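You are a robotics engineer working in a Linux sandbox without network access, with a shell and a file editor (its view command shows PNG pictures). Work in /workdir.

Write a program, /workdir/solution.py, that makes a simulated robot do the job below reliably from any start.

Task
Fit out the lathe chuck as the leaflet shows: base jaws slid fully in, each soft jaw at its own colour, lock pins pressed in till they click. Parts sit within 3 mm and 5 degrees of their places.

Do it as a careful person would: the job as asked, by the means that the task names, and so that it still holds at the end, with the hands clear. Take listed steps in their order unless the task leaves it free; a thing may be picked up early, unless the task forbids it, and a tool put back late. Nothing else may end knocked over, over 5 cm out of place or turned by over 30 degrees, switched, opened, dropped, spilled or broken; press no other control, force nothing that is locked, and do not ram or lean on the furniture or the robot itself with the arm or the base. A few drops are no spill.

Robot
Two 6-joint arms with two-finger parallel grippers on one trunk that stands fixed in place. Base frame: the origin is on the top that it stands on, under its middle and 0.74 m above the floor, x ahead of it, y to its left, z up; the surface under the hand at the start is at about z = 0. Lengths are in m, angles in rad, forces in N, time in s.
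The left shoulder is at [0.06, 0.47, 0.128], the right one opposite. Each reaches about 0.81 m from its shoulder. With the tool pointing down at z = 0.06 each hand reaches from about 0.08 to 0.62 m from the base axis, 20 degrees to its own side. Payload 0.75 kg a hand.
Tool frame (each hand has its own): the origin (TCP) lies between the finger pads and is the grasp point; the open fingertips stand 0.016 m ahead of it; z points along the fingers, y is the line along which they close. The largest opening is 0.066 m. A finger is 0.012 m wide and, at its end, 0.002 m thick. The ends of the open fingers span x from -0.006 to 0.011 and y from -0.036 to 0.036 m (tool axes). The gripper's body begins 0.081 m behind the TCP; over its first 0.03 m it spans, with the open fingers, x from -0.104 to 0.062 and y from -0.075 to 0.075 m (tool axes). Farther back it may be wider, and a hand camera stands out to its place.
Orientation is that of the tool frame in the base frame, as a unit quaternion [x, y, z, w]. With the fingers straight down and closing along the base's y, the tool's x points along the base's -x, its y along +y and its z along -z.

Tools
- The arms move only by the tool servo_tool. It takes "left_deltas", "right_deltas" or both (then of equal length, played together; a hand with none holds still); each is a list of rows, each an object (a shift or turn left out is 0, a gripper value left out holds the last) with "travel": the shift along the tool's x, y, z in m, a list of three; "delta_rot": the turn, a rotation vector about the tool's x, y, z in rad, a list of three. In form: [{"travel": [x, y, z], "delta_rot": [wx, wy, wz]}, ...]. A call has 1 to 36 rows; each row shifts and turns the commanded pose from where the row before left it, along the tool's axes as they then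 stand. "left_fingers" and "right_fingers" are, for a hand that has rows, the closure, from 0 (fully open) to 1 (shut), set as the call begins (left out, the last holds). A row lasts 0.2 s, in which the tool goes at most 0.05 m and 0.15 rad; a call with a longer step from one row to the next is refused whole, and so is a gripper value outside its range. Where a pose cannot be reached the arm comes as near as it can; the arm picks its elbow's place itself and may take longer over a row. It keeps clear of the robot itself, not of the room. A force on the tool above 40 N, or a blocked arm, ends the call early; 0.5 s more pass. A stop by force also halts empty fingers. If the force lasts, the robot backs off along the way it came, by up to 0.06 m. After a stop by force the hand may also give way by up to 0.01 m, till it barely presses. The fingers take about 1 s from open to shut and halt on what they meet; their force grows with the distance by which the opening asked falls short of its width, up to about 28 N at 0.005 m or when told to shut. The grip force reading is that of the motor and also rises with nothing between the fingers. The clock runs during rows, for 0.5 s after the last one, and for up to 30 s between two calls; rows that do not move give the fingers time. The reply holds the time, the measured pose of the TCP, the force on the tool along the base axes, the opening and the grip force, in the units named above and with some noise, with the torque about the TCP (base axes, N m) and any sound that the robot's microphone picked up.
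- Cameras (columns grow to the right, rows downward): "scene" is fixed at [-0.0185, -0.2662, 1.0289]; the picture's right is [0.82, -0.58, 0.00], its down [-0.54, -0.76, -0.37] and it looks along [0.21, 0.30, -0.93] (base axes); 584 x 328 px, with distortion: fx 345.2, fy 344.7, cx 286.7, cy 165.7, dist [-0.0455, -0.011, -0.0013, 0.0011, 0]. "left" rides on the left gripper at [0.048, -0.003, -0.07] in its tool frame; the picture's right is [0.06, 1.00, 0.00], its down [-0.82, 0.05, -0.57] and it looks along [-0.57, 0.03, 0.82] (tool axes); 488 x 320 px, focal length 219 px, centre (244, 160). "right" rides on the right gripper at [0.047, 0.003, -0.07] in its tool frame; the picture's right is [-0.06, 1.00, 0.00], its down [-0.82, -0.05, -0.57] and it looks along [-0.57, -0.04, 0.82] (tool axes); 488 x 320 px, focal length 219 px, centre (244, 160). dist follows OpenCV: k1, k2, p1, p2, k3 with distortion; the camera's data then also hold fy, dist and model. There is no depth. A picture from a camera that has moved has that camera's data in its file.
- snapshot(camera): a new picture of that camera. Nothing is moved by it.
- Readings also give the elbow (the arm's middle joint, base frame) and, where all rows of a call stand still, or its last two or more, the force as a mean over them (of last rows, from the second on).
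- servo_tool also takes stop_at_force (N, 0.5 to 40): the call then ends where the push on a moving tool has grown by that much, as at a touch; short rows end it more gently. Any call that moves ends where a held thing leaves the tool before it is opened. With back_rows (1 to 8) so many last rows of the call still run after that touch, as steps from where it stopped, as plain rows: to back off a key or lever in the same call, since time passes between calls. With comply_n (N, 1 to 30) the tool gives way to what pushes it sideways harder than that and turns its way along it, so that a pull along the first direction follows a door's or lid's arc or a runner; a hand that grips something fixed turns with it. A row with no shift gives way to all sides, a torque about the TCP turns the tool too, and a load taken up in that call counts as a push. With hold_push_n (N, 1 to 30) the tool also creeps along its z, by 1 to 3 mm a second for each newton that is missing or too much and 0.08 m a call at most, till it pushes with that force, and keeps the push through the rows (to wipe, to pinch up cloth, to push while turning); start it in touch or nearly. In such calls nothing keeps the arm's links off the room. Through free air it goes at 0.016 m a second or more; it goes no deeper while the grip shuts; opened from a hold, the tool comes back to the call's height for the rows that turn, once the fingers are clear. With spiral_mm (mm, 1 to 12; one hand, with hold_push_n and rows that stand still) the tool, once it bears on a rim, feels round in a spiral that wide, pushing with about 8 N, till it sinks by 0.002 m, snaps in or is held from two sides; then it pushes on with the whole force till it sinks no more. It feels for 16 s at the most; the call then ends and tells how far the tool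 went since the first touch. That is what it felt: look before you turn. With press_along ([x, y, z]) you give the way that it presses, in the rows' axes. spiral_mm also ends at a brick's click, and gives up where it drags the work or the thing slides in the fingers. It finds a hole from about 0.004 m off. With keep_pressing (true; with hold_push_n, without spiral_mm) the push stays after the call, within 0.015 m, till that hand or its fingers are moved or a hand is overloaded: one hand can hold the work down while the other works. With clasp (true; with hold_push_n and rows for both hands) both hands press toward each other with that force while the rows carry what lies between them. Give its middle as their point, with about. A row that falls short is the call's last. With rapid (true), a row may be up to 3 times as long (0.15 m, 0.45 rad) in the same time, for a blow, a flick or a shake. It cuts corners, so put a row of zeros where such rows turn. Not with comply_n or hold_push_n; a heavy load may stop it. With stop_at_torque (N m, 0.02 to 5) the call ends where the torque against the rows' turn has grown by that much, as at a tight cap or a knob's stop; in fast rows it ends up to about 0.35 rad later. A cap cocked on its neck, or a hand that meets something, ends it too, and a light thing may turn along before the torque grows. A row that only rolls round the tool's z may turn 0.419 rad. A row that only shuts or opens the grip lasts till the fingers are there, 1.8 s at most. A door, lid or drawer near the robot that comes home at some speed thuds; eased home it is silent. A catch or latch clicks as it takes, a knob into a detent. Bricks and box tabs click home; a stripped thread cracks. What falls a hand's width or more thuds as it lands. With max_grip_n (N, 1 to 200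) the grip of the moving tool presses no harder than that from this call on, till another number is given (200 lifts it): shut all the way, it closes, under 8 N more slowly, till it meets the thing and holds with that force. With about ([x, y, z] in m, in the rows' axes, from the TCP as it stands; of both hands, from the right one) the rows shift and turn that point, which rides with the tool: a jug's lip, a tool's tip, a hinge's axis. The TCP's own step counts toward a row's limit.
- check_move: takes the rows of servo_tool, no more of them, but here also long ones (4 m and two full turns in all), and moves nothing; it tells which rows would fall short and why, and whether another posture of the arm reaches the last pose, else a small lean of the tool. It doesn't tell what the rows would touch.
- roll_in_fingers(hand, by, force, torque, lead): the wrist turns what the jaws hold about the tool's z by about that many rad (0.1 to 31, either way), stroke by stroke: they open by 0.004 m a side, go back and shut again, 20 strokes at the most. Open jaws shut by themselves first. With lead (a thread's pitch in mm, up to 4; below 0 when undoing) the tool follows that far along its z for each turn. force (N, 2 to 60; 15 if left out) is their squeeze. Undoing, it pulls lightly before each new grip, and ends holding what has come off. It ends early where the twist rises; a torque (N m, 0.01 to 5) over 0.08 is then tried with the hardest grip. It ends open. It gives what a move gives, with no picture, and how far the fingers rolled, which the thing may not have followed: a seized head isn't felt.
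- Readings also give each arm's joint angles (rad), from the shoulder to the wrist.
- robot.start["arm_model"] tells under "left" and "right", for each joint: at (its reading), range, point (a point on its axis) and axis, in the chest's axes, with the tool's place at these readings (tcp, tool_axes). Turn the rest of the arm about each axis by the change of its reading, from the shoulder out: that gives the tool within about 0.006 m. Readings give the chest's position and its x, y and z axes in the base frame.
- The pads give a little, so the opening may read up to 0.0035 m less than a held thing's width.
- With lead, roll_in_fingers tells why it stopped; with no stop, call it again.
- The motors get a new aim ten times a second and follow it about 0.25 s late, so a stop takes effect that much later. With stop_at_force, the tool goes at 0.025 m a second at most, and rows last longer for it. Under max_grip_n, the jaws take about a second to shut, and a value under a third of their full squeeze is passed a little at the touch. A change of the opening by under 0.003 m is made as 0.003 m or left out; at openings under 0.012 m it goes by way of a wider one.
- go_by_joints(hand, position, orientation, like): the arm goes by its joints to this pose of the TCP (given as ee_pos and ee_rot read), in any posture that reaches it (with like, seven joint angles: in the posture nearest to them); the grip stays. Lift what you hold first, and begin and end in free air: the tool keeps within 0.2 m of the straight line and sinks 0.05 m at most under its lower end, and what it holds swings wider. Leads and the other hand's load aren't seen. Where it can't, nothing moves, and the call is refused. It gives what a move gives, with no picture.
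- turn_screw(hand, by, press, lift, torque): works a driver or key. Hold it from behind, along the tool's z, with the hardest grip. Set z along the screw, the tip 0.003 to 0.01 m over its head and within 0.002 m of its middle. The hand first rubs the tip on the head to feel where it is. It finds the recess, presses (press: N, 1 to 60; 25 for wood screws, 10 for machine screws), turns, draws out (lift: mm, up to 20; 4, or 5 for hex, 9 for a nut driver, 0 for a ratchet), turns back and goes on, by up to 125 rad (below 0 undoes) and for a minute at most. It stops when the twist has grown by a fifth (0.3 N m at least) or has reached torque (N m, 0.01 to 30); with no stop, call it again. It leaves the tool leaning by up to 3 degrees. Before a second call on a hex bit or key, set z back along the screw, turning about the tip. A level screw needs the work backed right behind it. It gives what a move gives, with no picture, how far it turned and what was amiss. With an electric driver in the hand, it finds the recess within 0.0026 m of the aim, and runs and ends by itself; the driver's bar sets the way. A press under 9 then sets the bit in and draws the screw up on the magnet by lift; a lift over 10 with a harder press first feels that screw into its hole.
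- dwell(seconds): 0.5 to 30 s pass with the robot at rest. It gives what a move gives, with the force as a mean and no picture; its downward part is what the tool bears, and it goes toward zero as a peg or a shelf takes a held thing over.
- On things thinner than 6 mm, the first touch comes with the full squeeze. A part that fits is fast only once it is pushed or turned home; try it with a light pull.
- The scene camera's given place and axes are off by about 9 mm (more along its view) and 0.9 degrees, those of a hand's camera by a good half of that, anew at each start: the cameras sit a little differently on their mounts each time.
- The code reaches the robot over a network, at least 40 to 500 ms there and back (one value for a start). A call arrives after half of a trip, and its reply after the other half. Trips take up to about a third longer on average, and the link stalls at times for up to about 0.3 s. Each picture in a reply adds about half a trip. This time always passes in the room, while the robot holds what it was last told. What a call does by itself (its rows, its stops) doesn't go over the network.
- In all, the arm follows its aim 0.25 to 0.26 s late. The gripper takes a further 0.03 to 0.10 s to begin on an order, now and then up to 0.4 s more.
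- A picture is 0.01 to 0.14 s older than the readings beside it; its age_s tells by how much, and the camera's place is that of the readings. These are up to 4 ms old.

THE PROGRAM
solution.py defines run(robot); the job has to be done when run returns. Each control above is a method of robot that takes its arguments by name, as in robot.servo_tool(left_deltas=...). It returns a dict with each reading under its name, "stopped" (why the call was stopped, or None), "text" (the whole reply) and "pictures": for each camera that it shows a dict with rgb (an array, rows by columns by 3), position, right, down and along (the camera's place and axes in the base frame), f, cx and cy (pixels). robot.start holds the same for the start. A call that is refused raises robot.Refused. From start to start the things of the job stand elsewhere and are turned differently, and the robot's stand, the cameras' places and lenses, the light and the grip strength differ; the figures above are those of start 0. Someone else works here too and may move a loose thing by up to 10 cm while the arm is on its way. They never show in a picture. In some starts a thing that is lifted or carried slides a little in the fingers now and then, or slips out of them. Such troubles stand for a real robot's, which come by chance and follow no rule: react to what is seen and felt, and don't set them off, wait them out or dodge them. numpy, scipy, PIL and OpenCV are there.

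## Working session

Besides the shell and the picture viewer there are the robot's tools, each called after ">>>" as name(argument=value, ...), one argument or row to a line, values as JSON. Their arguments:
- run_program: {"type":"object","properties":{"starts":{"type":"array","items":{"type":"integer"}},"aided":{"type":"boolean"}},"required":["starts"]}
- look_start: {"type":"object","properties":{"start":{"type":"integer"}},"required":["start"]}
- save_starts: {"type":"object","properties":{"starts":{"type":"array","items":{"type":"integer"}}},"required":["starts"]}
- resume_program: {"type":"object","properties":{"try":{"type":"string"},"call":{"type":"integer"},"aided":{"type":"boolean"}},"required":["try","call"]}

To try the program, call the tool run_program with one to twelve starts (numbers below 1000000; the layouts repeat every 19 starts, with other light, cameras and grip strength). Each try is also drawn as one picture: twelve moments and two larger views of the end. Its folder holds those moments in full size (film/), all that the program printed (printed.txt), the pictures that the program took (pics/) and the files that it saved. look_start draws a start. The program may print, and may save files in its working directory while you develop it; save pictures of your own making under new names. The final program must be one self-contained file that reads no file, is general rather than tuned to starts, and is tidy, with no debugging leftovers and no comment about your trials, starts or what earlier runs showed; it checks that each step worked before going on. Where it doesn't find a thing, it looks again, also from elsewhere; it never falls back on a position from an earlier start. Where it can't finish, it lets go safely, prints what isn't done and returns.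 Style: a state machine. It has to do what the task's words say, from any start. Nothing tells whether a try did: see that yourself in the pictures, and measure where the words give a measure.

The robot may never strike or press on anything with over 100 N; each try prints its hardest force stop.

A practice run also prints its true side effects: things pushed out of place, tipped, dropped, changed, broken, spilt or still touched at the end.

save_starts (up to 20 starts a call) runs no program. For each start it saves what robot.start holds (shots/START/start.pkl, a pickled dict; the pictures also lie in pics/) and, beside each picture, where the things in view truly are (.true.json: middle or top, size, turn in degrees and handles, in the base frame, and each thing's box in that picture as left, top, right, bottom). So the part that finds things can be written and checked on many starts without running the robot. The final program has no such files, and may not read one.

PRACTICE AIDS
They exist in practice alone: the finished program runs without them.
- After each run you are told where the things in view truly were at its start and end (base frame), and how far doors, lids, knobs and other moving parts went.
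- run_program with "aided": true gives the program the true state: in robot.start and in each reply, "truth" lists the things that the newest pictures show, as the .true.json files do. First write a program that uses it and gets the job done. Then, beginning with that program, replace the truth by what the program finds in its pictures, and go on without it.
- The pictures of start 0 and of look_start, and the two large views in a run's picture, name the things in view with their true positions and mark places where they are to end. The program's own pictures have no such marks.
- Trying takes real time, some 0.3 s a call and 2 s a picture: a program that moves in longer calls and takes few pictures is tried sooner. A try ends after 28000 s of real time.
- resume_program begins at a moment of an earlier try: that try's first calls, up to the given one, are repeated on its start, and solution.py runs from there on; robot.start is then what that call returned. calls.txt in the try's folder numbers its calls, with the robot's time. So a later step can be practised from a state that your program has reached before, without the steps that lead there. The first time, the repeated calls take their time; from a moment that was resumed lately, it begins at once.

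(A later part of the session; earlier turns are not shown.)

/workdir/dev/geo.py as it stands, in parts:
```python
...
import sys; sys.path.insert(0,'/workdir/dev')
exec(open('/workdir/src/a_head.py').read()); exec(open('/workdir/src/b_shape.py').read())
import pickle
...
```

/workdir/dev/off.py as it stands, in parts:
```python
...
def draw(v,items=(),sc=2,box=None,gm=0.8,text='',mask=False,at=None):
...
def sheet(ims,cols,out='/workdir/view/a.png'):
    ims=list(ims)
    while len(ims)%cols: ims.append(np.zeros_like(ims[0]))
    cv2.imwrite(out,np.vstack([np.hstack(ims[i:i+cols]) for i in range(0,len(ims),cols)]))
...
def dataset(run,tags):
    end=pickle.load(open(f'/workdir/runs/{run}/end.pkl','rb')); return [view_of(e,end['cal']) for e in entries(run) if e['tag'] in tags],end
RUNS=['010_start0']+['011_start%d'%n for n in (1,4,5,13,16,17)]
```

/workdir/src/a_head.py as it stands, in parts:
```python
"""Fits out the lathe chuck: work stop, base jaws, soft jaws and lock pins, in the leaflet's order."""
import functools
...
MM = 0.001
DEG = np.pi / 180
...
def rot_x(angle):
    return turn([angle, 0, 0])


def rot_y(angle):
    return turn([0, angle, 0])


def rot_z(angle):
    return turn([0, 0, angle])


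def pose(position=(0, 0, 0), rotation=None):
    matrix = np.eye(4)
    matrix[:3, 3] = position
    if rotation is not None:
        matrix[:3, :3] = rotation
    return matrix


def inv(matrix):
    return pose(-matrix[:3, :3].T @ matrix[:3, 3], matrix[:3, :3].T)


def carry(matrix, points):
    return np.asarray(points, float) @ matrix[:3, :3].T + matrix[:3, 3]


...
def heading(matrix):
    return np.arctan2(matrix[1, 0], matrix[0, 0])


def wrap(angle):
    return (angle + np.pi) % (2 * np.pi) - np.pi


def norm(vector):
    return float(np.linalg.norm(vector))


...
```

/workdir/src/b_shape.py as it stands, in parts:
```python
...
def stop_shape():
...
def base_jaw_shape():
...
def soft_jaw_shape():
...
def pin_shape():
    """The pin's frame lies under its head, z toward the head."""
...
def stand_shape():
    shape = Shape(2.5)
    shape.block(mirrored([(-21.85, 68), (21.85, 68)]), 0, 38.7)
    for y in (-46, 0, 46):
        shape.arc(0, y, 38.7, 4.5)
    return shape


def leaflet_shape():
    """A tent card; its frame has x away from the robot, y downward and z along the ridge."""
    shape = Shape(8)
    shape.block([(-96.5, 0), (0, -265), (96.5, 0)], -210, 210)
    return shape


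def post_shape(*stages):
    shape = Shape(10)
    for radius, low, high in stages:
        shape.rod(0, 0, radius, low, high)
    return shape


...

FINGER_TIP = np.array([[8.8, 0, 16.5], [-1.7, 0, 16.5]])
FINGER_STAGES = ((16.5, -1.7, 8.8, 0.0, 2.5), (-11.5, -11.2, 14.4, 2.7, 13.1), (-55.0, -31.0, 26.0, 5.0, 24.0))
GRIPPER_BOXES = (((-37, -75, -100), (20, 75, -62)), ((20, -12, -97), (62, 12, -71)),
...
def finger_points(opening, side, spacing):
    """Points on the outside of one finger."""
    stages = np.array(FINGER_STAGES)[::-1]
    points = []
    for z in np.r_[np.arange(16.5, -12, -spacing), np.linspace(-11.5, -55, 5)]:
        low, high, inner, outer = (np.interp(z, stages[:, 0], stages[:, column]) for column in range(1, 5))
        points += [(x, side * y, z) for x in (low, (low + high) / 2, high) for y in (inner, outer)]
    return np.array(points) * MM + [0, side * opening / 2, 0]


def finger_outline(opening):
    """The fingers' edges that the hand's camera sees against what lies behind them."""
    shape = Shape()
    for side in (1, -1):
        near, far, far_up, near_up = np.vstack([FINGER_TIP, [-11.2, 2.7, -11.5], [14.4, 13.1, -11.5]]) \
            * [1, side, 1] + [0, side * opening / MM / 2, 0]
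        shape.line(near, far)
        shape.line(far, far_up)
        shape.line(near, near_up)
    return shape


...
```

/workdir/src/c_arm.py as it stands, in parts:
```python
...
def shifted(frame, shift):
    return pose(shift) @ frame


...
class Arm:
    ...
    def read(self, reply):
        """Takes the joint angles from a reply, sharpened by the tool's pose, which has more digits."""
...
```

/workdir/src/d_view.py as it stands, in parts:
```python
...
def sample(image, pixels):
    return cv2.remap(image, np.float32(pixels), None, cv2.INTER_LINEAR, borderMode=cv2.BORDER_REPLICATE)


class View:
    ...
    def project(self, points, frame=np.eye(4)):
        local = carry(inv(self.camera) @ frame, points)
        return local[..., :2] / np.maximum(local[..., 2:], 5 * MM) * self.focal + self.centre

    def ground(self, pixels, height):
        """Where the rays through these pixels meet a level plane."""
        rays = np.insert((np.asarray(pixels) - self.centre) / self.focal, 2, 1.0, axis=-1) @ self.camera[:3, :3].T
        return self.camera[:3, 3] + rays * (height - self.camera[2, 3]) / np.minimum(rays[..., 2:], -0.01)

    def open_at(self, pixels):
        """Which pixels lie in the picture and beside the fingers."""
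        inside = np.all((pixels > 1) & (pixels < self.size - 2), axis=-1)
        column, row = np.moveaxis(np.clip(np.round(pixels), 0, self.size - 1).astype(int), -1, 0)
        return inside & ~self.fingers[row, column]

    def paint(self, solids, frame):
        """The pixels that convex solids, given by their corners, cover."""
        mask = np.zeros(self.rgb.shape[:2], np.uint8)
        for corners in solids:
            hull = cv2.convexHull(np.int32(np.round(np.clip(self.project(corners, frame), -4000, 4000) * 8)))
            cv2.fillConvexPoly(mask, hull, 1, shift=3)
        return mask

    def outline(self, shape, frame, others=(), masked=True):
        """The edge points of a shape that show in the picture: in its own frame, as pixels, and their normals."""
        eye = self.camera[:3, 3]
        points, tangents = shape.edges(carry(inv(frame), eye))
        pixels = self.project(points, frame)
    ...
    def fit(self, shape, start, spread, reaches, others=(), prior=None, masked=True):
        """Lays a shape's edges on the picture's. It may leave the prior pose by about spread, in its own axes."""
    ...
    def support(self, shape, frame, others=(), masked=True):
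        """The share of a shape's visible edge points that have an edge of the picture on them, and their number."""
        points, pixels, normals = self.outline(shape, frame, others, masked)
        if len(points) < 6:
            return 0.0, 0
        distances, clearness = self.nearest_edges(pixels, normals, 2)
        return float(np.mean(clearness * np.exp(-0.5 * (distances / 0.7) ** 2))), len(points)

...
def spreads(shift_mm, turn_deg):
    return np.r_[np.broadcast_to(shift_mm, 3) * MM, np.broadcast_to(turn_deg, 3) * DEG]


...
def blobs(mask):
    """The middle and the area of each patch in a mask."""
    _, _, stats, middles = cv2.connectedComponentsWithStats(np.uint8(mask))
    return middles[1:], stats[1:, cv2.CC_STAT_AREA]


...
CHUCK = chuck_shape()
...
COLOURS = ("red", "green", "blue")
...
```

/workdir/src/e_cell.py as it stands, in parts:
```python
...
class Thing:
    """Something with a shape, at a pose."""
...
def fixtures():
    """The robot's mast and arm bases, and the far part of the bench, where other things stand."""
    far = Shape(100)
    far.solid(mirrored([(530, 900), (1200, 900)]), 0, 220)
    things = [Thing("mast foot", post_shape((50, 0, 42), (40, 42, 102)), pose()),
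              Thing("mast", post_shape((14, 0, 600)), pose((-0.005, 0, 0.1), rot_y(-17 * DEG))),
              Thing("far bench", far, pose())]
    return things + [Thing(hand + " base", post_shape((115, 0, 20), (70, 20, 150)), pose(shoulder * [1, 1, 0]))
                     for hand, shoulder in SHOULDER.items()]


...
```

View /workdir/view/a.png

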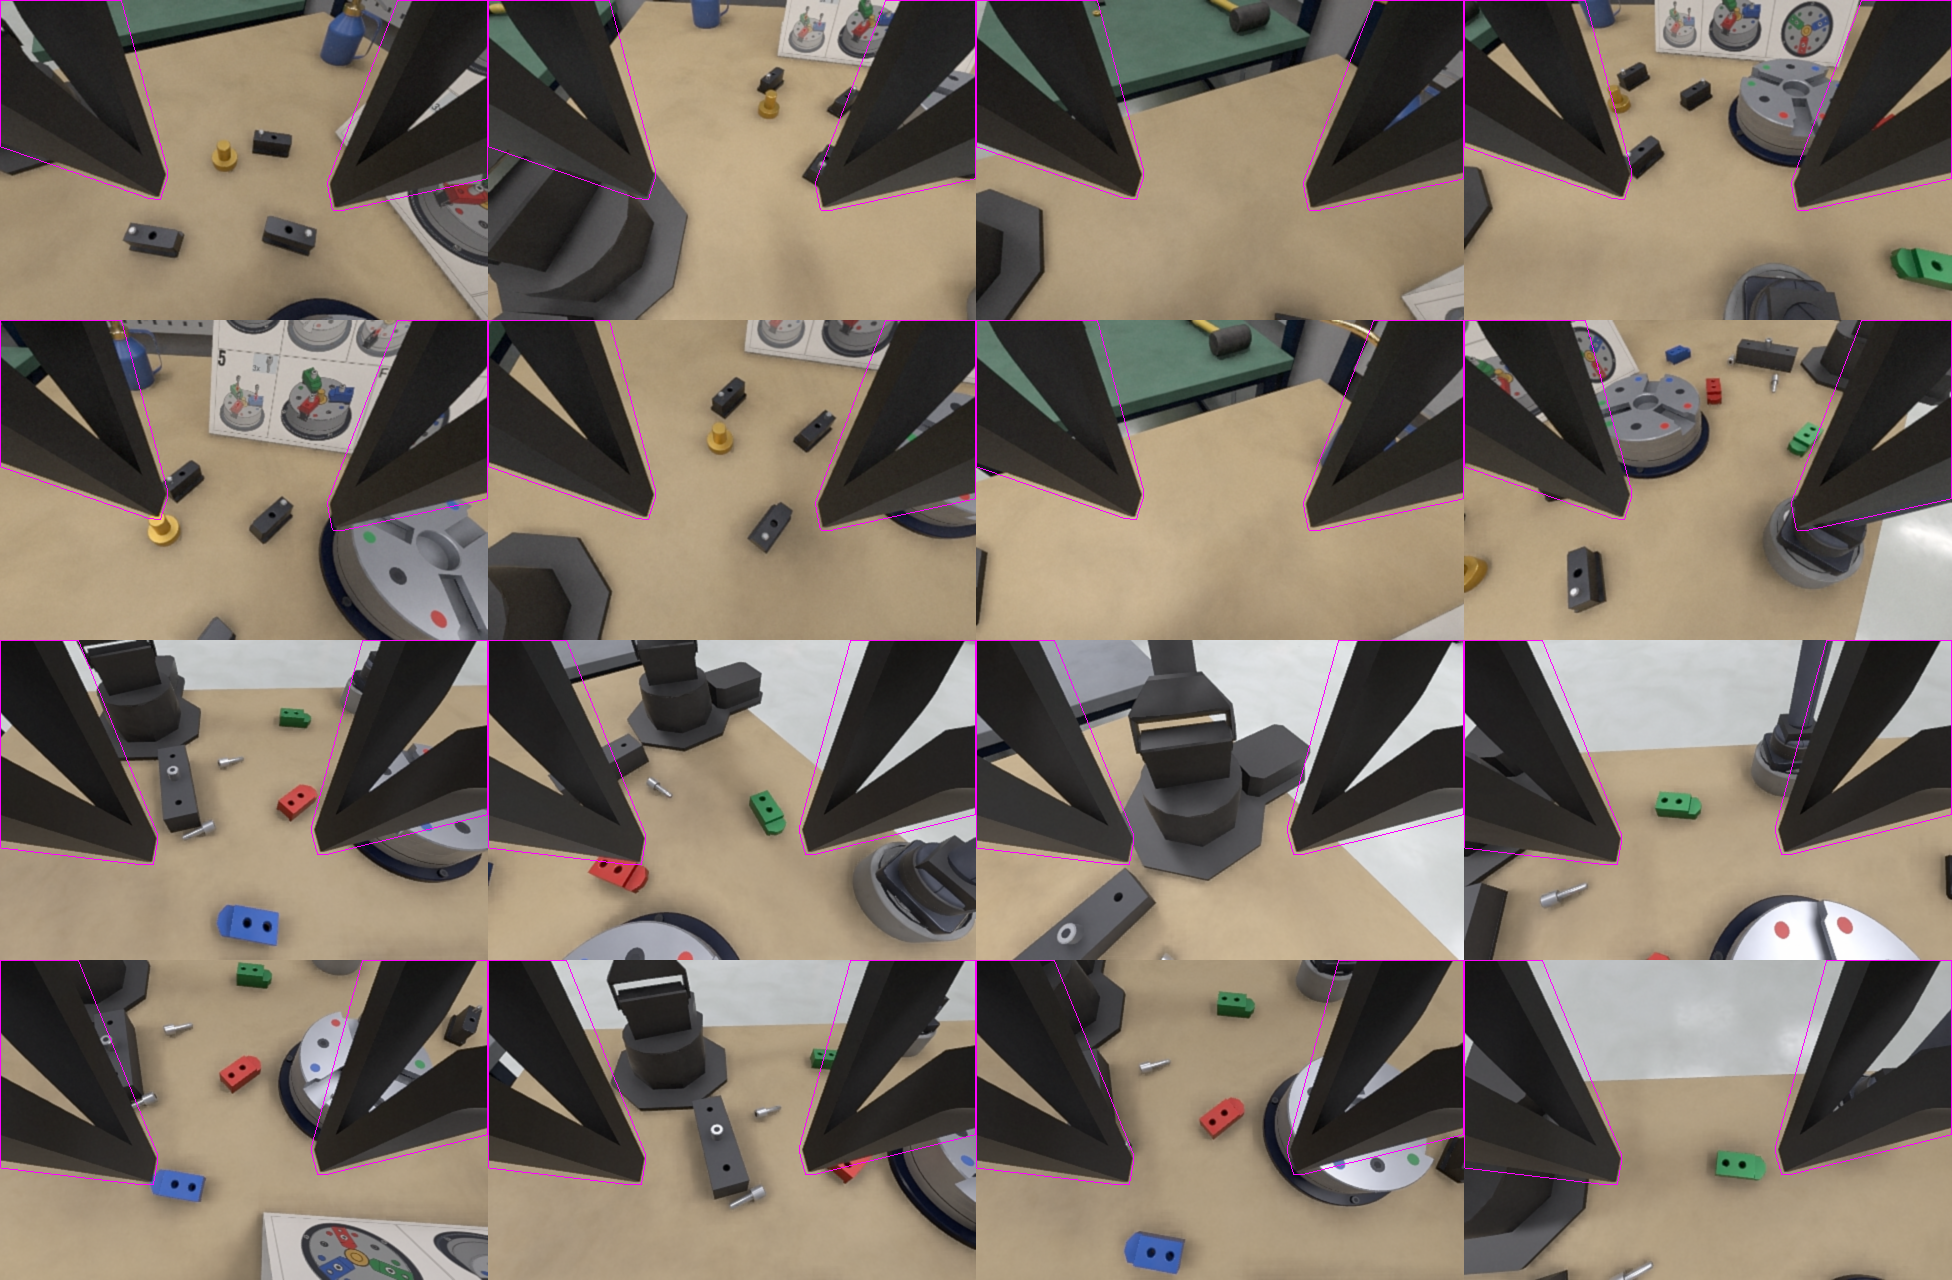

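View /workdir/view/b.png

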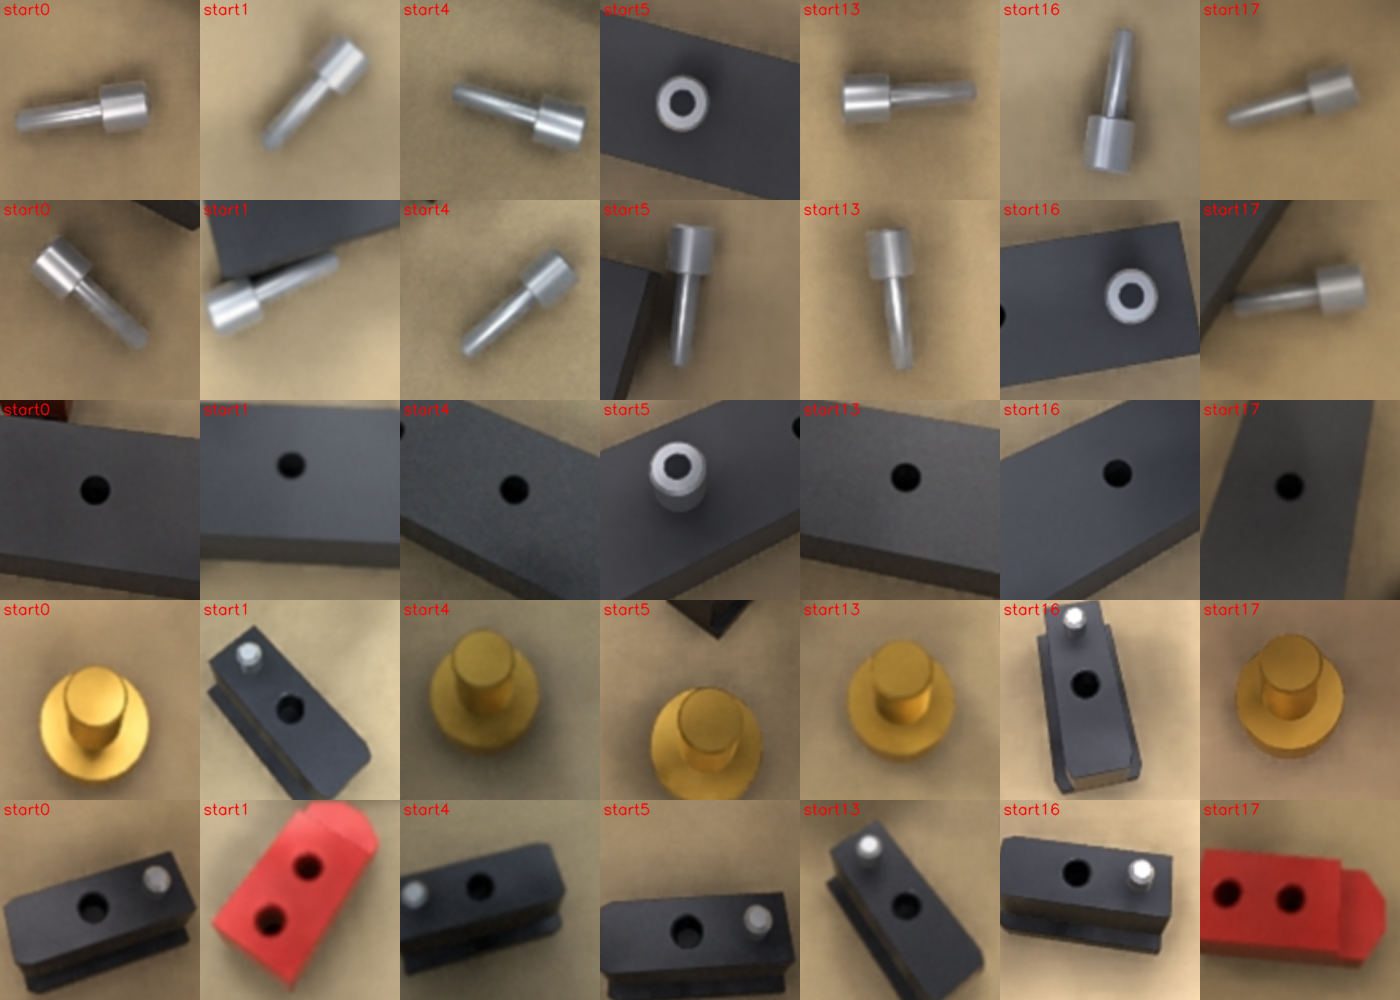

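```bash
cd /workdir; python3 - <<'E'
s=open('src/b_shape.py').read()
s=s.replace("FINGER_TIP = np.array([[8.8, 0, 16.5], [-1.7, 0, 16.5]])","FINGER_TIP = np.array([[8.8, 0, 16.0], [-1.7, 0, 16.0]])")
s=s.replace("((16.5, -1.7, 8.8, 0.0, 2.5), (-11.5, -11.2, 14.4, 2.7, 13.1),","((16.0, -1.7, 8.8, 0.0, 2.5), (-12.0, -11.2, 14.4, 2.7, 13.1),")
s=s.replace("np.r_[np.arange(16.5, -12, -spacing), np.linspace(-11.5, -55, 5)]","np.r_[np.arange(16.0, -12, -spacing), np.linspace(-12, -55, 5)]")
s=s.replace("[-11.2, 2.7, -11.5], [14.4, 13.1, -11.5]]","[-11.2, 2.7, -12.0], [14.4, 13.1, -12.0]]")
open('src/b_shape.py','w').write(s)
E
cat > src/f_find.py <<'E'


# ---------------------------------------------------------------- finding the loose things

class Kind:
    """What all parts of one sort share: shape, surface, and the ways in which they can lie on the bench."""

    def __init__(self, name, shape, surface, rests, symmetry=1, stud=None):
        self.name, self.shape, self.surface, self.stud = name, shape, surface, stud
        self.rests, self.symmetry = rests, symmetry
        self.round = symmetry == 0


def resting(shape, rotation):
    """The pose in which a shape, so turned, lies on the bench with its middle over the origin."""
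    corners = np.vstack(shape.corners) @ rotation.T
    middle = (corners.min(0) + corners.max(0)) / 2
    return pose((-middle[0], -middle[1], -corners[:, 2].min()), rotation)


STOP = Kind("work stop", stop_shape(), "brass", [pose()], symmetry=0)
BASE_JAW = Kind("base jaw", base_jaw_shape(), "black", [pose()], stud=np.array([19.1, 0, 39.0]) * MM)
SOFT_JAWS = {colour: Kind(colour + " soft jaw", soft_jaw_shape(), colour, [pose()]) for colour in COLOURS}
PIN = Kind("lock pin", pin_shape(), "steel", [resting(pin_shape(), rot_y(82.5 * DEG))], symmetry=0)
STAND = Kind("pin stand", stand_shape(), "black", [pose()], symmetry=2)
STAND_HOLES = [pose((0, y * MM, 39 * MM)) for y in (-46, 0, 46)]


class Part(Thing):
    def __init__(self, kind):
        super().__init__(kind.name, kind.shape)
        self.kind = kind
        self.seat = None
        self.sharpness = 0.0


def ramp(values, low, high):
    return np.clip((values - low) / (high - low), 0, 1)


def surfaces(view):
    """For each sort of surface, how like it each pixel is, from 0 to 1, judged against the bench's own colour."""
    rgb = view.rgb + 0.03
    warmth, redness = np.log(rgb[..., 0] / rgb[..., 2]), np.log(rgb[..., 0] / rgb[..., 1])
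    bench = ~view.fingers & (warmth > 0.14) & (warmth < 0.8) & (redness > -0.03) & (redness < 0.35) & (rgb[..., 1] > 0.25)
    usual = np.median(rgb[bench], axis=0) if bench.sum() > 500 else np.array([0.72, 0.62, 0.47])
    red, green, blue = np.moveaxis(np.log(rgb / usual), 2, 0)
    light = np.exp(green)
    greyness = (blue - red) / max(np.log(usual[0] / usual[2]), 0.2)
    maps = {"red": ramp(red - green, 0.2, 0.45),
            "green": ramp(green - np.maximum(red, blue - 0.3), 0.25, 0.5),
            "blue": ramp(np.minimum(blue - red - 0.45, blue - green - 0.25), 0.2, 0.45),
            "brass": ramp(green - blue, 0.15, 0.4) * ramp(green - red, -0.4, -0.25) * ramp(red - green, -0.25, -0.15)}
    plain = 1 - np.maximum.reduce(list(maps.values()))
    grey = ramp(greyness, 0.25, 0.6) * plain
    maps["steel"] = grey * ramp(light, 0.5, 0.75)
    maps["black"] = np.maximum(grey * ramp(light, 1.15, 0.85), ramp(light, 0.6, 0.42) * plain)
    maps["paper"] = ramp(greyness, 0.25, 0.5)
    maps["bench"] = plain * ramp(greyness, 0.5, 0.25) * ramp(light, 0.42, 0.6)
    return {name: np.float32(values) for name, values in maps.items()}


class Finder:
    """Finds parts in one view, leaving aside what known things cover."""

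    def __init__(self, view, known):
        self.view, self.known = view, []
        self.surfaces = surfaces(view)
        pixels = np.stack(np.meshgrid(*(np.arange(length) for length in view.size)), axis=-1)
        x, y, _ = np.moveaxis(view.ground(pixels, 15 * MM), 2, 0)
        near = np.hypot(x - view.camera[0, 3], y - view.camera[1, 3]) < 0.5
        self.free = ~view.fingers & near & (x > -0.07) & (x < 0.6) & (np.abs(y) < 0.6)
        for thing in known:
            self.cover(thing)

    def cover(self, thing):
        painted = self.view.paint(thing.shape.corners, thing.pose)
        if painted.any():
            self.known.append(thing)
            self.free &= cv2.dilate(painted, np.ones((3, 3), np.uint8)) == 0

    def patch(self, shape, frame):
        """A shape's silhouette and the ring around it, cut out, with the pixel of the cut's corner."""
        corners = [self.view.project(solid, frame) for solid in shape.corners]
        low, high = np.vstack(corners).min(0), np.vstack(corners).max(0)
        width = int(np.clip(0.06 * norm(high - low), 2, 6))
        origin = np.floor(low).astype(int) - width - 1
        inside = np.zeros(np.minimum(np.ceil(high - origin).astype(int) + width + 2, 700)[::-1], np.uint8)
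        for solid in corners:
            cv2.fillConvexPoly(inside, cv2.convexHull(np.int32(np.round((solid - origin) * 8))), 1, shift=3)
        ring = cv2.dilate(inside, cv2.getStructuringElement(cv2.MORPH_ELLIPSE, (2 * width + 1,) * 2)) - inside
        return np.float32(inside), np.float32(ring), origin

    @staticmethod
    def cut(image, origin, shape):
        shift = np.float32([[1, 0, -origin[0]], [0, 1, -origin[1]]])
        return cv2.warpAffine(np.float32(image), shift, (int(shape[1]), int(shape[0])), flags=cv2.INTER_NEAREST)

    def agreement(self, kind, frame):
        """How well a pose explains the colours, from 0 to 1, and the share of the part that shows."""
        inside, ring, origin = self.patch(kind.shape, frame)
        free, like = (self.cut(image, origin, inside.shape) for image in (self.free, self.surfaces[kind.surface]))
        filled = (inside * free * like).sum() / max((inside * free).sum(), 1)
        spilled = (ring * free * like).sum() / max((ring * free).sum(), 1)
        return float(filled - spilled), float((inside * free).sum() / max(inside.sum(), 1))

    def refine(self, kind, frame, reaches):
        """Fits a part that lies on the bench, and gives its merit, the share that shows, and its pose."""
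        axes = np.abs(frame[2, :3])
        spread = spreads(8 - 7.3 * axes, np.where(axes > 0.7, 8, 0.3))
        if kind is PIN:
            spread[3:] = np.array([8, 3, 0.1]) * DEG
        frame = self.view.fit(kind.shape, frame, spread, reaches, self.known)
        agreement, share = self.agreement(kind, frame)
        merit = 0.6 * agreement + 0.4 * self.view.support(kind.shape, frame, self.known)[0]
        if kind.stud is not None:
            merit += 0.15 * (sample(self.surfaces["steel"], self.view.project([[kind.stud]], frame))[0, 0] - 0.7)
        return merit, share, frame

    def guesses(self, kind, rest, pixel):
        """For each way of being turned, the place near a pixel where the part's silhouette fits best."""
        height = carry(rest, np.vstack(kind.shape.corners))[:, 2].mean()
        place = self.view.ground(pixel, height)
        evidence = (2 * self.surfaces[kind.surface] - 1) * self.free
        upright = kind.round and rest[2, 2] > 0.9
        guesses = []
        for yaw in [0] if upright else np.arange(0, 360 // max(kind.symmetry, 1), 12):
            frame = pose(place * [1, 1, 0], rot_z(yaw * DEG)) @ rest
            inside, ring, origin = self.patch(kind.shape, frame)
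            leeway = int(0.25 * max(inside.shape))
            around = self.cut(evidence, origin - leeway, np.array(inside.shape) + 2 * leeway)
            _, merit, _, corner = cv2.minMaxLoc(cv2.matchTemplate(around, inside - ring, cv2.TM_CCORR))
            moved = self.view.ground(pixel + np.array(corner) - leeway, height) - place
            guesses.append((merit / (inside.sum() + ring.sum()), shifted(frame, moved)))
        peaks = [guess for index, guess in enumerate(guesses)
                 if guess[0] >= max(guesses[index - 1][0], guesses[(index + 1) % len(guesses)][0])]
        return [frame for merit, frame in sorted(peaks, key=lambda guess: -guess[0])[:3] if merit > 0.3]

    def search(self, kind):
        """Every part of a kind that no known thing accounts for, as merit, share that shows, and pose."""
        found = []
        mask = cv2.morphologyEx(np.uint8((self.surfaces[kind.surface] > 0.5) & self.free), cv2.MORPH_CLOSE, np.ones((3, 3)))
        for pixel, area in zip(*blobs(mask)):
            place = self.view.ground(pixel, 15 * MM) * [1, 1, 0]
            expected = self.patch(kind.shape, pose(place) @ kind.rests[0])[0].sum()
            if area < 25 or not 0.25 < area / expected < 3:
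                continue
            fits = [self.refine(kind, frame, (3, 2, 1.5)) for rest in kind.rests for frame in self.guesses(kind, rest, pixel)]
            fits = [fit for fit in fits if fit[1] > 0.55]
            if fits:
                found.append(max(fits, key=lambda fit: fit[0]))
        return found


def leaflet_pose(x, y, yaw):
    return pose((x, y, 0), rot_z(yaw) @ rot_x(-90 * DEG))
E
sed -i 's/            hull = cv2.convexHull(np.int32(np.round(np.clip(self.project(corners, frame), -4000, 4000) \* 8)))/            hull = cv2.convexHull(np.int32(np.round(self.project(self.in_front(carry(frame, corners))) * 8)))/' src/d_view.py
python3 - <<'E'
s=open('/workdir/src/d_view.py').read()
s=s.replace('''        for corners in solids:
            hull = cv2.convexHull(np.int32(np.round(self.project(self.in_front(carry(frame, corners))) * 8)))
            cv2.fillConvexPoly(mask, hull, 1, shift=3)
''','''        for corners in solids:
            depth = carry(inv(self.camera) @ frame, corners)[:, 2] - 10 * MM
            ahead, behind = np.flatnonzero(depth > 0), np.flatnonzero(depth <= 0)
            if len(ahead):
                first, second = (index.ravel() for index in np.meshgrid(ahead, behind))
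                share = (depth[first] / (depth[first] - depth[second]))[:, None]
                corners = np.vstack([corners[ahead], corners[first] + share * (corners[second] - corners[first])])
                cv2.fillConvexPoly(mask, cv2.convexHull(np.int32(np.round(self.project(corners, frame) * 8))), 1, shift=3)
''')
open('/workdir/src/d_view.py','w').write(s)
E
cat > dev/p1.py <<'E'
exec(open('/workdir/dev/off.py').read())
KINDS=[STAND,STOP,*SOFT_JAWS.values(),BASE_JAW,PIN]
def tname(k): return {'work stop':'brass work stop','pin stand':'black pin stand'}.get(k.name,k.name)
rows=[]; bad=[]; tt=0; nv=0
for r in RUNS:
    V,end=dataset(r,sys.argv[1].split(',')); tr=end['truth']
    lf=[t for t in tr if t['name']=='leaflet']
    known=fixtures()[:2]+fixtures()[3:]+[Thing('chuck',CHUCK,end['chuck'])]+[Thing('l',leaflet_shape(),leaflet_pose(*t['centre'][:2],(t['yaw']+90)*DEG)) for t in lf]
    for v in V:
        t0=time.time(); F=Finder(v,known); nv+=1
        for k in KINDS:
            for m,sh,T in F.search(k):
                p=Part(k); p.pose=T; c=p.middle; t=min((t for t in tr if t['name']==tname(k)),key=lambda t:norm(t['centre']-c)); d=(c-t['centre'])/MM
                yaw=np.arctan2(T[1,2],T[0,2]) if k is PIN else heading(T); dy=wrap(yaw-t['yaw']*DEG)/DEG
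                ok=norm(d[:2])<15; rows.append((k.name,ok,m,sh,norm(c-v.camera[:3,3]),*d,dy,r,v.e['i']))
                if (not ok and m>0.4) or (ok and m<0.55): bad.append(draw(v,[(k.shape,T)],3,box=200,text=f'{r[9:]}:{v.e["i"]} {k.name[:4]} {ok} {m:.2f} {sh:.1f}'))
                if m>0.5: F.cover(p)
        tt+=time.time()-t0
print('time/view',tt/nv)
for k in KINDS:
    g=np.array([x[2:9] for x in rows if x[0]==k.name and x[1]]); b=sorted([round(x[2],2) for x in rows if x[0]==k.name and not x[1]])[::-1]
    print(k.name,len(g),'merit',np.percentile(g[:,0],[0,5,25,50]),'false',np.array(b[:6]),'err',g[:,3:6].mean(0).round(1),g[:,3:6].std(0).round(1),'yaw',np.percentile(g[:,6],[0,5,50,95,100]).round(0) if k is not STOP else '')
print(len(bad))
if bad: sheet(bad[:32],8)
E
python3 dev/p1.py survey,close
```

```text
time/view 0.22204227610067886
pin stand 53 merit [0.31 0.44 0.68 0.84] false [0.36 0.16] err [ 1.5 -1.2 -0.8] [4.8 2.1 0.5] yaw [-180. -179.  177.  180.  180.]
work stop 29 merit [0.77 0.78 0.8  0.84] false [] err [ 0.7 -0.3  0.4] [4.4 2.2 0.1] yaw 
red soft jaw 55 merit [0.59 0.67 0.8  0.84] false [] err [ 0.8 -1.2 -0.5] [4.1 2.2 0.3] yaw [-180.  -49.   -0.    2.    3.]
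green soft jaw 63 merit [0.65 0.67 0.73 0.78] false [] err [ 0.5 -1.1 -0.5] [4.6 2.  0.3] yaw [ -4.  -2.  -0.   4. 178.]
blue soft jaw 44 merit [0.66 0.69 0.75 0.8 ] false [0.7] err [ 2.7 -0.9 -0.5] [4.4 1.6 0.4] yaw [-179.   -4.    0.    2.    2.]
base jaw 147 merit [0.37 0.75 0.82 0.87] false [0.56 0.52 0.5  0.49 0.49 0.47] err [ 1.3 -1.2 -1. ] [4.9 1.8 0.3] yaw [ -8.  -3.   0.   2. 172.]
lock pin 118 merit [0.37 0.47 0.58 0.63] false [0.64 0.58 0.58 0.53 0.53 0.51] err [ 1.6 -1.5  0.1] [4.8 1.5 0.2] yaw [-180. -180.  123.  179.  180.]
57
```

View /workdir/view/a.png

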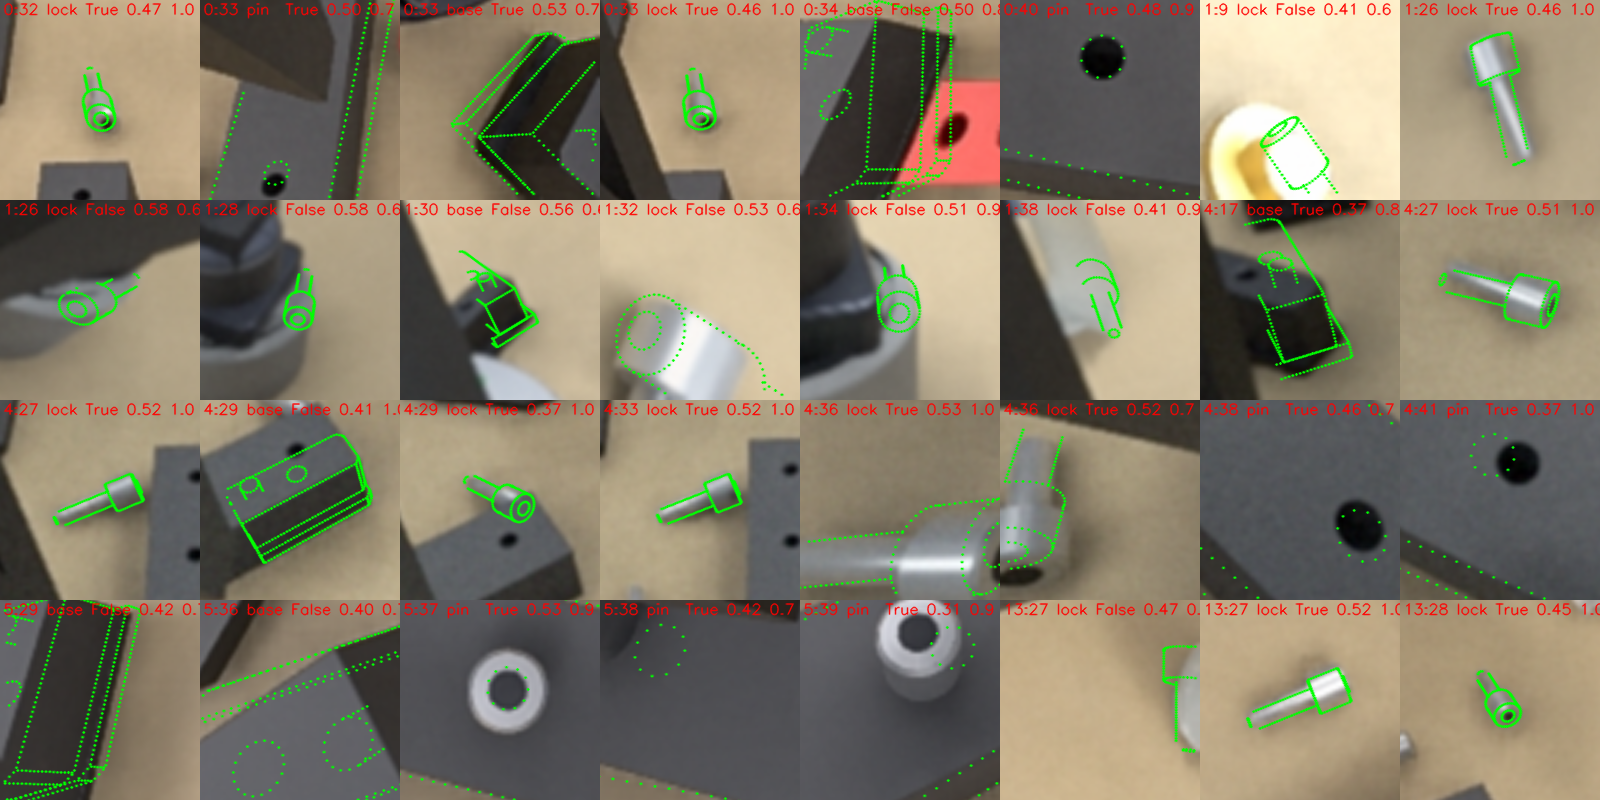

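```bash
cd /workdir; python3 - <<'E'
s=open('src/f_find.py').read()
a=s.index('class Finder:'); b=s.index('    def patch(')
s=s[:a]+'''class Finder:
    """Finds parts in one view, leaving aside what known things cover."""

    def __init__(self, view, known):
        self.view, self.known = view, {}
        self.surfaces = surfaces(view)
        pixels = np.stack(np.meshgrid(*(np.arange(length) for length in view.size)), axis=-1)
        x, y, _ = np.moveaxis(view.ground(pixels, 15 * MM), 2, 0)
        near = np.hypot(x - view.camera[0, 3], y - view.camera[1, 3]) < 0.5
        self.covers = np.int32(view.fingers | ~near | (x < -0.08) | (x > 0.56) | (np.abs(y) > 0.58))
        for thing in known:
            self.cover(thing)

    @property
    def free(self):
        return self.covers == 0

    def cover(self, thing):
        painted = cv2.dilate(self.view.paint(thing.shape.corners, thing.pose), np.ones((3, 3), np.uint8))
        if painted.any():
            self.known[thing] = painted
            self.covers += painted

    def uncover(self, thing):
        self.covers -= self.known.pop(thing, 0)

'''+s[b:]
a=s.index('    def agreement('); b=s.index('    def guesses(')
s=s[:a]+'''    def agreement(self, kind, frame):
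        """How well a pose explains the colours, from 0 to 1, and the share of the part that shows."""
        inside, ring, origin = self.patch(kind.shape, frame)
        free, like, bench = (self.cut(image, origin, inside.shape)
                             for image in (self.free, self.surfaces[kind.surface], self.surfaces["bench"]))
        filled = (inside * free * like).sum() / max((inside * free).sum(), 1)
        bare = (ring * free * bench).sum() / max((ring * free).sum(), 0.5 * ring.sum(), 1)
        return float(filled * bare), float((inside * free).sum() / max(inside.sum(), 1))

    def refine(self, kind, frame):
        """Fits a part that lies on the bench, and gives its merit, the share that shows, and its pose."""
        axes = np.abs(frame[2, :3])
        spread = spreads(8 - 7.0 * axes, np.where(axes > 0.7, 8, 0.3))
        if kind is PIN:
            spread[3:] = np.array([8, 2, 0.1]) * DEG
        scale = self.view.focal * MM / norm(frame[:3, 3] - self.view.camera[:3, 3])
        reaches = np.maximum(np.array([3, 3, 2, 1.2, 0.8]) * scale * (1.5 if kind is STAND else 1), 1.5)
        frame = self.view.fit(kind.shape, frame, spread, reaches, self.known)
        agreement, share = self.agreement(kind, frame)
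        merit = 0.6 * agreement + 0.4 * self.view.support(kind.shape, frame, self.known)[0]
        if kind.stud is not None:
            merit += 0.15 * (sample(self.surfaces["steel"], self.view.project([[kind.stud]], frame))[0, 0] - 0.7)
        return merit, share, frame

    def confirm(self, part):
        """Fits a part near where it was last seen, either way round."""
        frame = part.pose
        place = pose(part.middle * [1, 1, 0])
        turns = [frame] if part.kind.symmetry != 1 else [frame, place @ pose(rotation=rot_z(np.pi)) @ inv(place) @ frame]
        return max((self.refine(part.kind, start) for start in turns), key=lambda fit: fit[0])

'''+s[b:]
s=s.replace("self.refine(kind, frame, (3, 2, 1.5)) for","self.refine(kind, frame) for")
s=s.replace('''    maps["steel"] = grey * ramp(light, 0.5, 0.75)''','''    maps["steel"] = grey * ramp(light, 0.4, 0.65)''')
s=s.replace('''    maps["paper"] = ramp(greyness, 0.25, 0.5)
    maps["bench"] = plain * ramp(greyness, 0.5, 0.25) * ramp(light, 0.42, 0.6)''','''    maps["bench"] = plain * ramp(greyness, 0.6, 0.3) * ramp(light, 0.35, 0.5)''')
s=s.replace("        self.sharpness = 0.0\n","        self.sharpness = 0.0\n")
s=s[:s.index('def leaflet_pose')]+'''def stand_pins(finder, stand):
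    """The holes of the stand that show, each with whether the head of a pin stands on it."""
    view, holes = finder.view, []
    for hole in STAND_HOLES:
        frame = stand.pose @ hole
        head, top = (view.project([[[radius * np.cos(angle), radius * np.sin(angle), z] for angle in np.arange(12) * np.pi / 6]],
                                  frame) for radius, z in ((5.8 * MM, 15 * MM), (15 * MM, 0)))
        if view.open_at(head).all() and norm(frame[:3, 3] - view.camera[:3, 3]) < 0.4:
            light, dark = (np.median(sample(view.rgb, pixels), axis=(0, 1)) for pixels in (head, top))
            holes.append((frame, light[2] > 1.35 * dark[2] + 0.04 and light[2] > 0.85 * light[0]))
    return holes


def take_stock(view, parts, others):
    """Brings the poses of the loose parts up to date with a view, and gives those that it shows."""
    finder = Finder(view, others + [part for part in parts if part.pose is not None])
    shown = []

    def note(part, merit, share, frame, always):
        sharpness = merit * share ** 3 / norm(frame[:3, 3] - view.camera[:3, 3])
        if always or sharpness > 0.9 * part.sharpness or norm(frame[:3, 3] - part.pose[:3, 3]) > 5 * MM:
            part.pose, part.sharpness = frame, sharpness
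        shown.append(part)

    def allot(kind, merit, share, frame):
        """A part that turns up is one that was missing, or else the nearest of its kind, which was moved."""
        unseen = [part for part in parts if part.kind is kind and part not in shown]
        if not unseen or (merit < 0.65 and all(part.pose is not None for part in unseen)):
            return
        part = min(unseen, key=lambda part: 0 if part.pose is None else norm(part.pose[:3, 3] - frame[:3, 3]))
        finder.uncover(part)
        note(part, merit, share, frame, True)
        finder.cover(part)

    for kind in dict.fromkeys(part.kind for part in parts):
        for part in [part for part in parts if part.kind is kind and part in finder.known and not in_stand(part)]:
            finder.uncover(part)
            if finder.agreement(kind, part.pose)[1] > 0.7:
                merit, share, frame = finder.confirm(part)
                if merit > GOOD_FIT:
                    note(part, merit, share, frame, False)
                elif share > 0.85 and merit < 0.8 * GOOD_FIT:
                    part.pose = None
            if part.pose is not None:
                finder.cover(part)
        for merit, share, frame in sorted(finder.search(kind), key=lambda fit: -fit[0]):
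            if merit > GOOD_FIT and finder.agreement(kind, frame)[1] > 0.7:
                allot(kind, merit, share, frame)
    for stand in [part for part in shown if part.kind is STAND]:
        for frame, filled in stand_pins(finder, stand):
            for pin in [part for part in parts if in_stand(part) and norm(part.pose[:3, 3] - frame[:3, 3]) < 22 * MM]:
                pin.pose = None
            if filled:
                allot(PIN, 0.7, 1.0, frame)
    return shown


def in_stand(part):
    return part.kind is PIN and part.pose is not None and part.pose[2, 2] > 0.9 and part.pose[2, 3] > 30 * MM


def leaflet_pose(x, y, yaw):
    return pose((x, y, 0), rot_z(yaw) @ rot_x(-90 * DEG))


def find_leaflet(views, chuck):
    """The leaflet's pose, from the line where the bench gives way to its paper; None if that is not clear."""
    cell = 4 * MM
    x, y = np.meshgrid(np.arange(0.28, 0.76, cell), np.arange(-0.52, 0.6, cell), indexing="ij")
    total, count = np.zeros(x.shape), np.zeros(x.shape)
    for view in views:
        maps, pixels = surfaces(view), view.project(np.stack([x, y, np.zeros(x.shape)], axis=-1))
        seen = view.open_at(pixels) & (sample(view.paint(CHUCK.corners, chuck), pixels) == 0)
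        total += seen * sample(maps["steel"] - maps["bench"], pixels)
        count += seen
    evidence, best = np.float32(total / np.maximum(count, 1)), (0.4, None)
    u, v = np.meshgrid(np.arange(-36, 37) * cell, np.arange(-60, 61) * cell, indexing="ij")
    for yaw in np.arange(-30, 31, 1.5) * DEG:
        deep, wide = u * np.cos(yaw) + v * np.sin(yaw), np.abs(v * np.cos(yaw) - u * np.sin(yaw))
        stripe = np.float32(np.where((deep > 0) & (wide < 0.21), 1, -1) * ((np.abs(deep) < 16 * MM) & (wide < 0.235)))
        _, merit, _, (column, row) = cv2.minMaxLoc(cv2.matchTemplate(evidence, stripe / np.abs(stripe).sum(), cv2.TM_CCORR))
        if merit > best[0]:
            foot = np.array([x[row + 36, 0], y[0, column + 60]])
            best = merit, leaflet_pose(*foot + 96.5 * MM * np.array([np.cos(yaw), np.sin(yaw)]), yaw)
    return best[1]
'''
s=s.replace('class Part(Thing):','GOOD_FIT = 0.5\n\n\nclass Part(Thing):')
s=s.replace('''STAND_HOLES = [pose((0, y * MM, 39 * MM)) for y in (-46, 0, 46)]


GOOD''','''STAND_HOLES = [pose((0, y * MM, 39 * MM)) for y in (-46, 0, 46)]
GOOD''')
open('src/f_find.py','w').write(s)
s=open('src/e_cell.py').read()
s=s.replace('post_shape((50, 0, 42), (40, 42, 102))','post_shape((53, 0, 46), (42, 46, 104))')
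open('src/e_cell.py','w').write(s)
E
cat > dev/p2.py <<'E'
exec(open('/workdir/dev/off.py').read())
def tname(k): return {'work stop':'brass work stop','pin stand':'black pin stand'}.get(k.name,k.name)
for r in RUNS:
    V,end=dataset(r,('survey','close')); tr=end['truth']; t0=time.time()
    lf=find_leaflet([v for v in V if v.e['tag']=='survey'],end['chuck']); tl=[t for t in tr if t['name']=='leaflet']
    print(r,'leaflet',None if lf is None else (lf[:2,3]/MM,round(heading(lf)/DEG)),[(t['centre'][:2],t['yaw']+90) for t in tl],round(time.time()-t0,1))
    fx=fixtures(); known=fx[:2]+fx[3:]+[Thing('chuck',CHUCK,end['chuck']),Thing('l',leaflet_shape(),lf)]
    parts=[Part(k) for k in [STAND,STOP,*SOFT_JAWS.values()]+[BASE_JAW]*3+[PIN]*3]; line=''
    for v in V:
        before=[p.pose for p in parts]; sh=take_stock(v,parts,known); err=''
        for p,b in zip(parts,before):
            if p.pose is None:
                if b is not None: err+=f'(lost {p.name})'
                continue
            if p not in sh: continue
            c=p.middle; t=min((t for t in tr if t['name']==tname(p.kind)),key=lambda t:norm(t['centre']-c)); d=(c-t['centre'])/MM
            T=p.pose; dy=wrap((np.arctan2(T[1,2],T[0,2])+np.pi if p.kind is PIN else heading(T))-t['yaw']*DEG)/DEG
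            if p.kind is STAND: dy=(dy+90)%180-90
            if p.kind is STOP or in_stand(p): dy=0
            if norm(d[:2])>15 or abs(dy)>8: err+=f'({v.e["i"]} {p.name} {norm(d[:2]):.0f} {dy:.0f})'
        line+=f' {sum(p.pose is not None for p in parts)}{err}'
    print('   ',line,round(time.time()-t0))
E
python3 dev/p2.py
```

```text
010_start0 leaflet (array([556.47,  73.47]), -2) [([0.552, 0.076], -1.0)] 0.3
     4 4 4 5 5 5 5 5 5 5 5 8 9 9 9 11(30 lock pin 3 56)(30 lock pin 2 53) 11 11 11(33 lock pin 3 57)(33 lock pin 2 53) 11 11 11 11 11(38 lock pin 3 57)(38 lock pin 2 57) 11(39 lock pin 3 57)(39 lock pin 2 56) 11 5
011_start1 leaflet (array([598.88,  34.41]), -10) [([0.587, 0.04], -9.0)] 0.4
     3 3 3 3 4 4 4 4 4 4 11(25 lock pin 7 -58) 11 11 11 11 11 11 11 11 11 11(35 lock pin 6 -8) 11 11(37 lock pin 7 -58) 11(38 lock pin 10 -57) 4
011_start4 leaflet (array([528.53, -24.59]), 16) [([0.524, -0.024], 15.0)] 0.3
     3 4 4 5 6 6 6 6 6 6 6 6 10(27 lock pin 10 -49) 11(28 lock pin 7 -55) 11(29 lock pin 10 -49) 11 11 11 11(33 lock pin 10 -52)(33 lock pin 9 -56) 11 11 11(36 lock pin 9 -56) 11 11 11(39 lock pin 8 -55) 11(40 lock pin 9 -52)(40 lock pin 9 -56) 11 5
011_start5 leaflet (array([583.67,   3.4 ]), -7) [([0.587, 0.009], -7.0)] 0.3
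     4 4 4 4 4 4 4 7 7 7 7 9 9 9 9 9 9 9 9 9 9 9 9 10(38 lock pin 5 57) 10 4
011_start13 leaflet (array([535.67, 143.4 ]), -7) [([0.535, 0.133], -7.0)] 0.3
     5 5 6(12 red soft jaw 18 180) 9(13 red soft jaw 17 179)(13 lock pin 4 58) 10(14 red soft jaw 17 179)(14 lock pin 2 -57) 10 10 10 10 10(19 red soft jaw 17 179) 10 11(27 lock pin 5 59)(27 lock pin 4 -55) 11(28 lock pin 5 59) 11 11(30 red soft jaw 17 179)(30 lock pin 5 57)(30 lock pin 4 -56) 11(31 lock pin 4 -56) 11(32 red soft jaw 17 179)(32 lock pin 4 -52) 11(33 red soft jaw 17 179) 11 11(35 red soft jaw 16 180) 11 11(37 lock pin 2 -57) 11 11(39 lock pin 5 58)(39 lock pin 3 -58) 11(40 lock pin 3 56) 11 6
011_start16 leaflet (array([631.31,  79.1 ]), 9) [([0.623, 0.079], 8.0)] 0.4
     4 4 4 5 5 6 6 6 6 6 6 10 10 11 11 11 11 11 11(33 lock pin 13 -9) 11 11 11 11 11 5
011_start17 leaflet (array([628.47,  78.53]), 2) [([0.623, 0.076], 2.0)] 0.4
     1 5 5 6 6 6 6 7 7 8(18 lock pin 7 56) 11(25 lock pin 7 56)(25 lock pin 3 -58) 11 11(27 lock pin 2 -57) 11(28 lock pin 1 62) 11(29 lock pin 1 62) 11 11(31 lock pin 2 -57) 11 11(33 lock pin 1 62) 11(34 lock pin 2 59) 11 11 11(37 lock pin 1 57) 11(38 lock pin 1 57) 4
```

```bash
cd /workdir; cat > dev/t.py <<'E'
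exec(open('/workdir/dev/off.py').read())
ims=[]
for r,idx,nm in (('011_start5',(24,25,29,30,36,37,38,39),'pin'),('011_start13',(12,13,19,30,33,35),'red'),('010_start0',(30,38),'lock')):
    V,end=dataset(r,('survey','close')); lf=find_leaflet([v for v in V if v.e['tag']=='survey'],end['chuck'])
    fx=fixtures(); known=fx[:2]+fx[3:]+[Thing('chuck',CHUCK,end['chuck']),Thing('l',leaflet_shape(),lf)]
    parts=[Part(k) for k in [STAND,STOP,*SOFT_JAWS.values()]+[BASE_JAW]*3+[PIN]*3]
    for v in V:
        sh=take_stock(v,parts,known)
        if v.e['i'] in idx:
            ims.append(draw(v,[(p.shape,p.pose) for p in parts if nm in p.name and p.pose is not None]+[(k.shape,k.pose) for k in fx[:1]],2,box=380,text=f'{r[9:]}:{v.e["i"]}'))
    print(r,[(p.name,(p.middle/MM).round().tolist()) for p in parts if p.pose is not None and nm in p.name])
sheet(ims,4)
E
python3 dev/t.py
```

```text
011_start5 [('pin stand', [241.0, -386.0, 20.0]), ('lock pin', [172.0, -307.0, 7.0]), ('lock pin', [306.0, -354.0, 7.0])]
011_start13 [('red soft jaw', [61.0, 67.0, 11.0])]
010_start0 [('lock pin', [107.0, -312.0, 7.0]), ('lock pin', [299.0, -367.0, 7.0]), ('lock pin', [241.0, -401.0, 7.0])]
```

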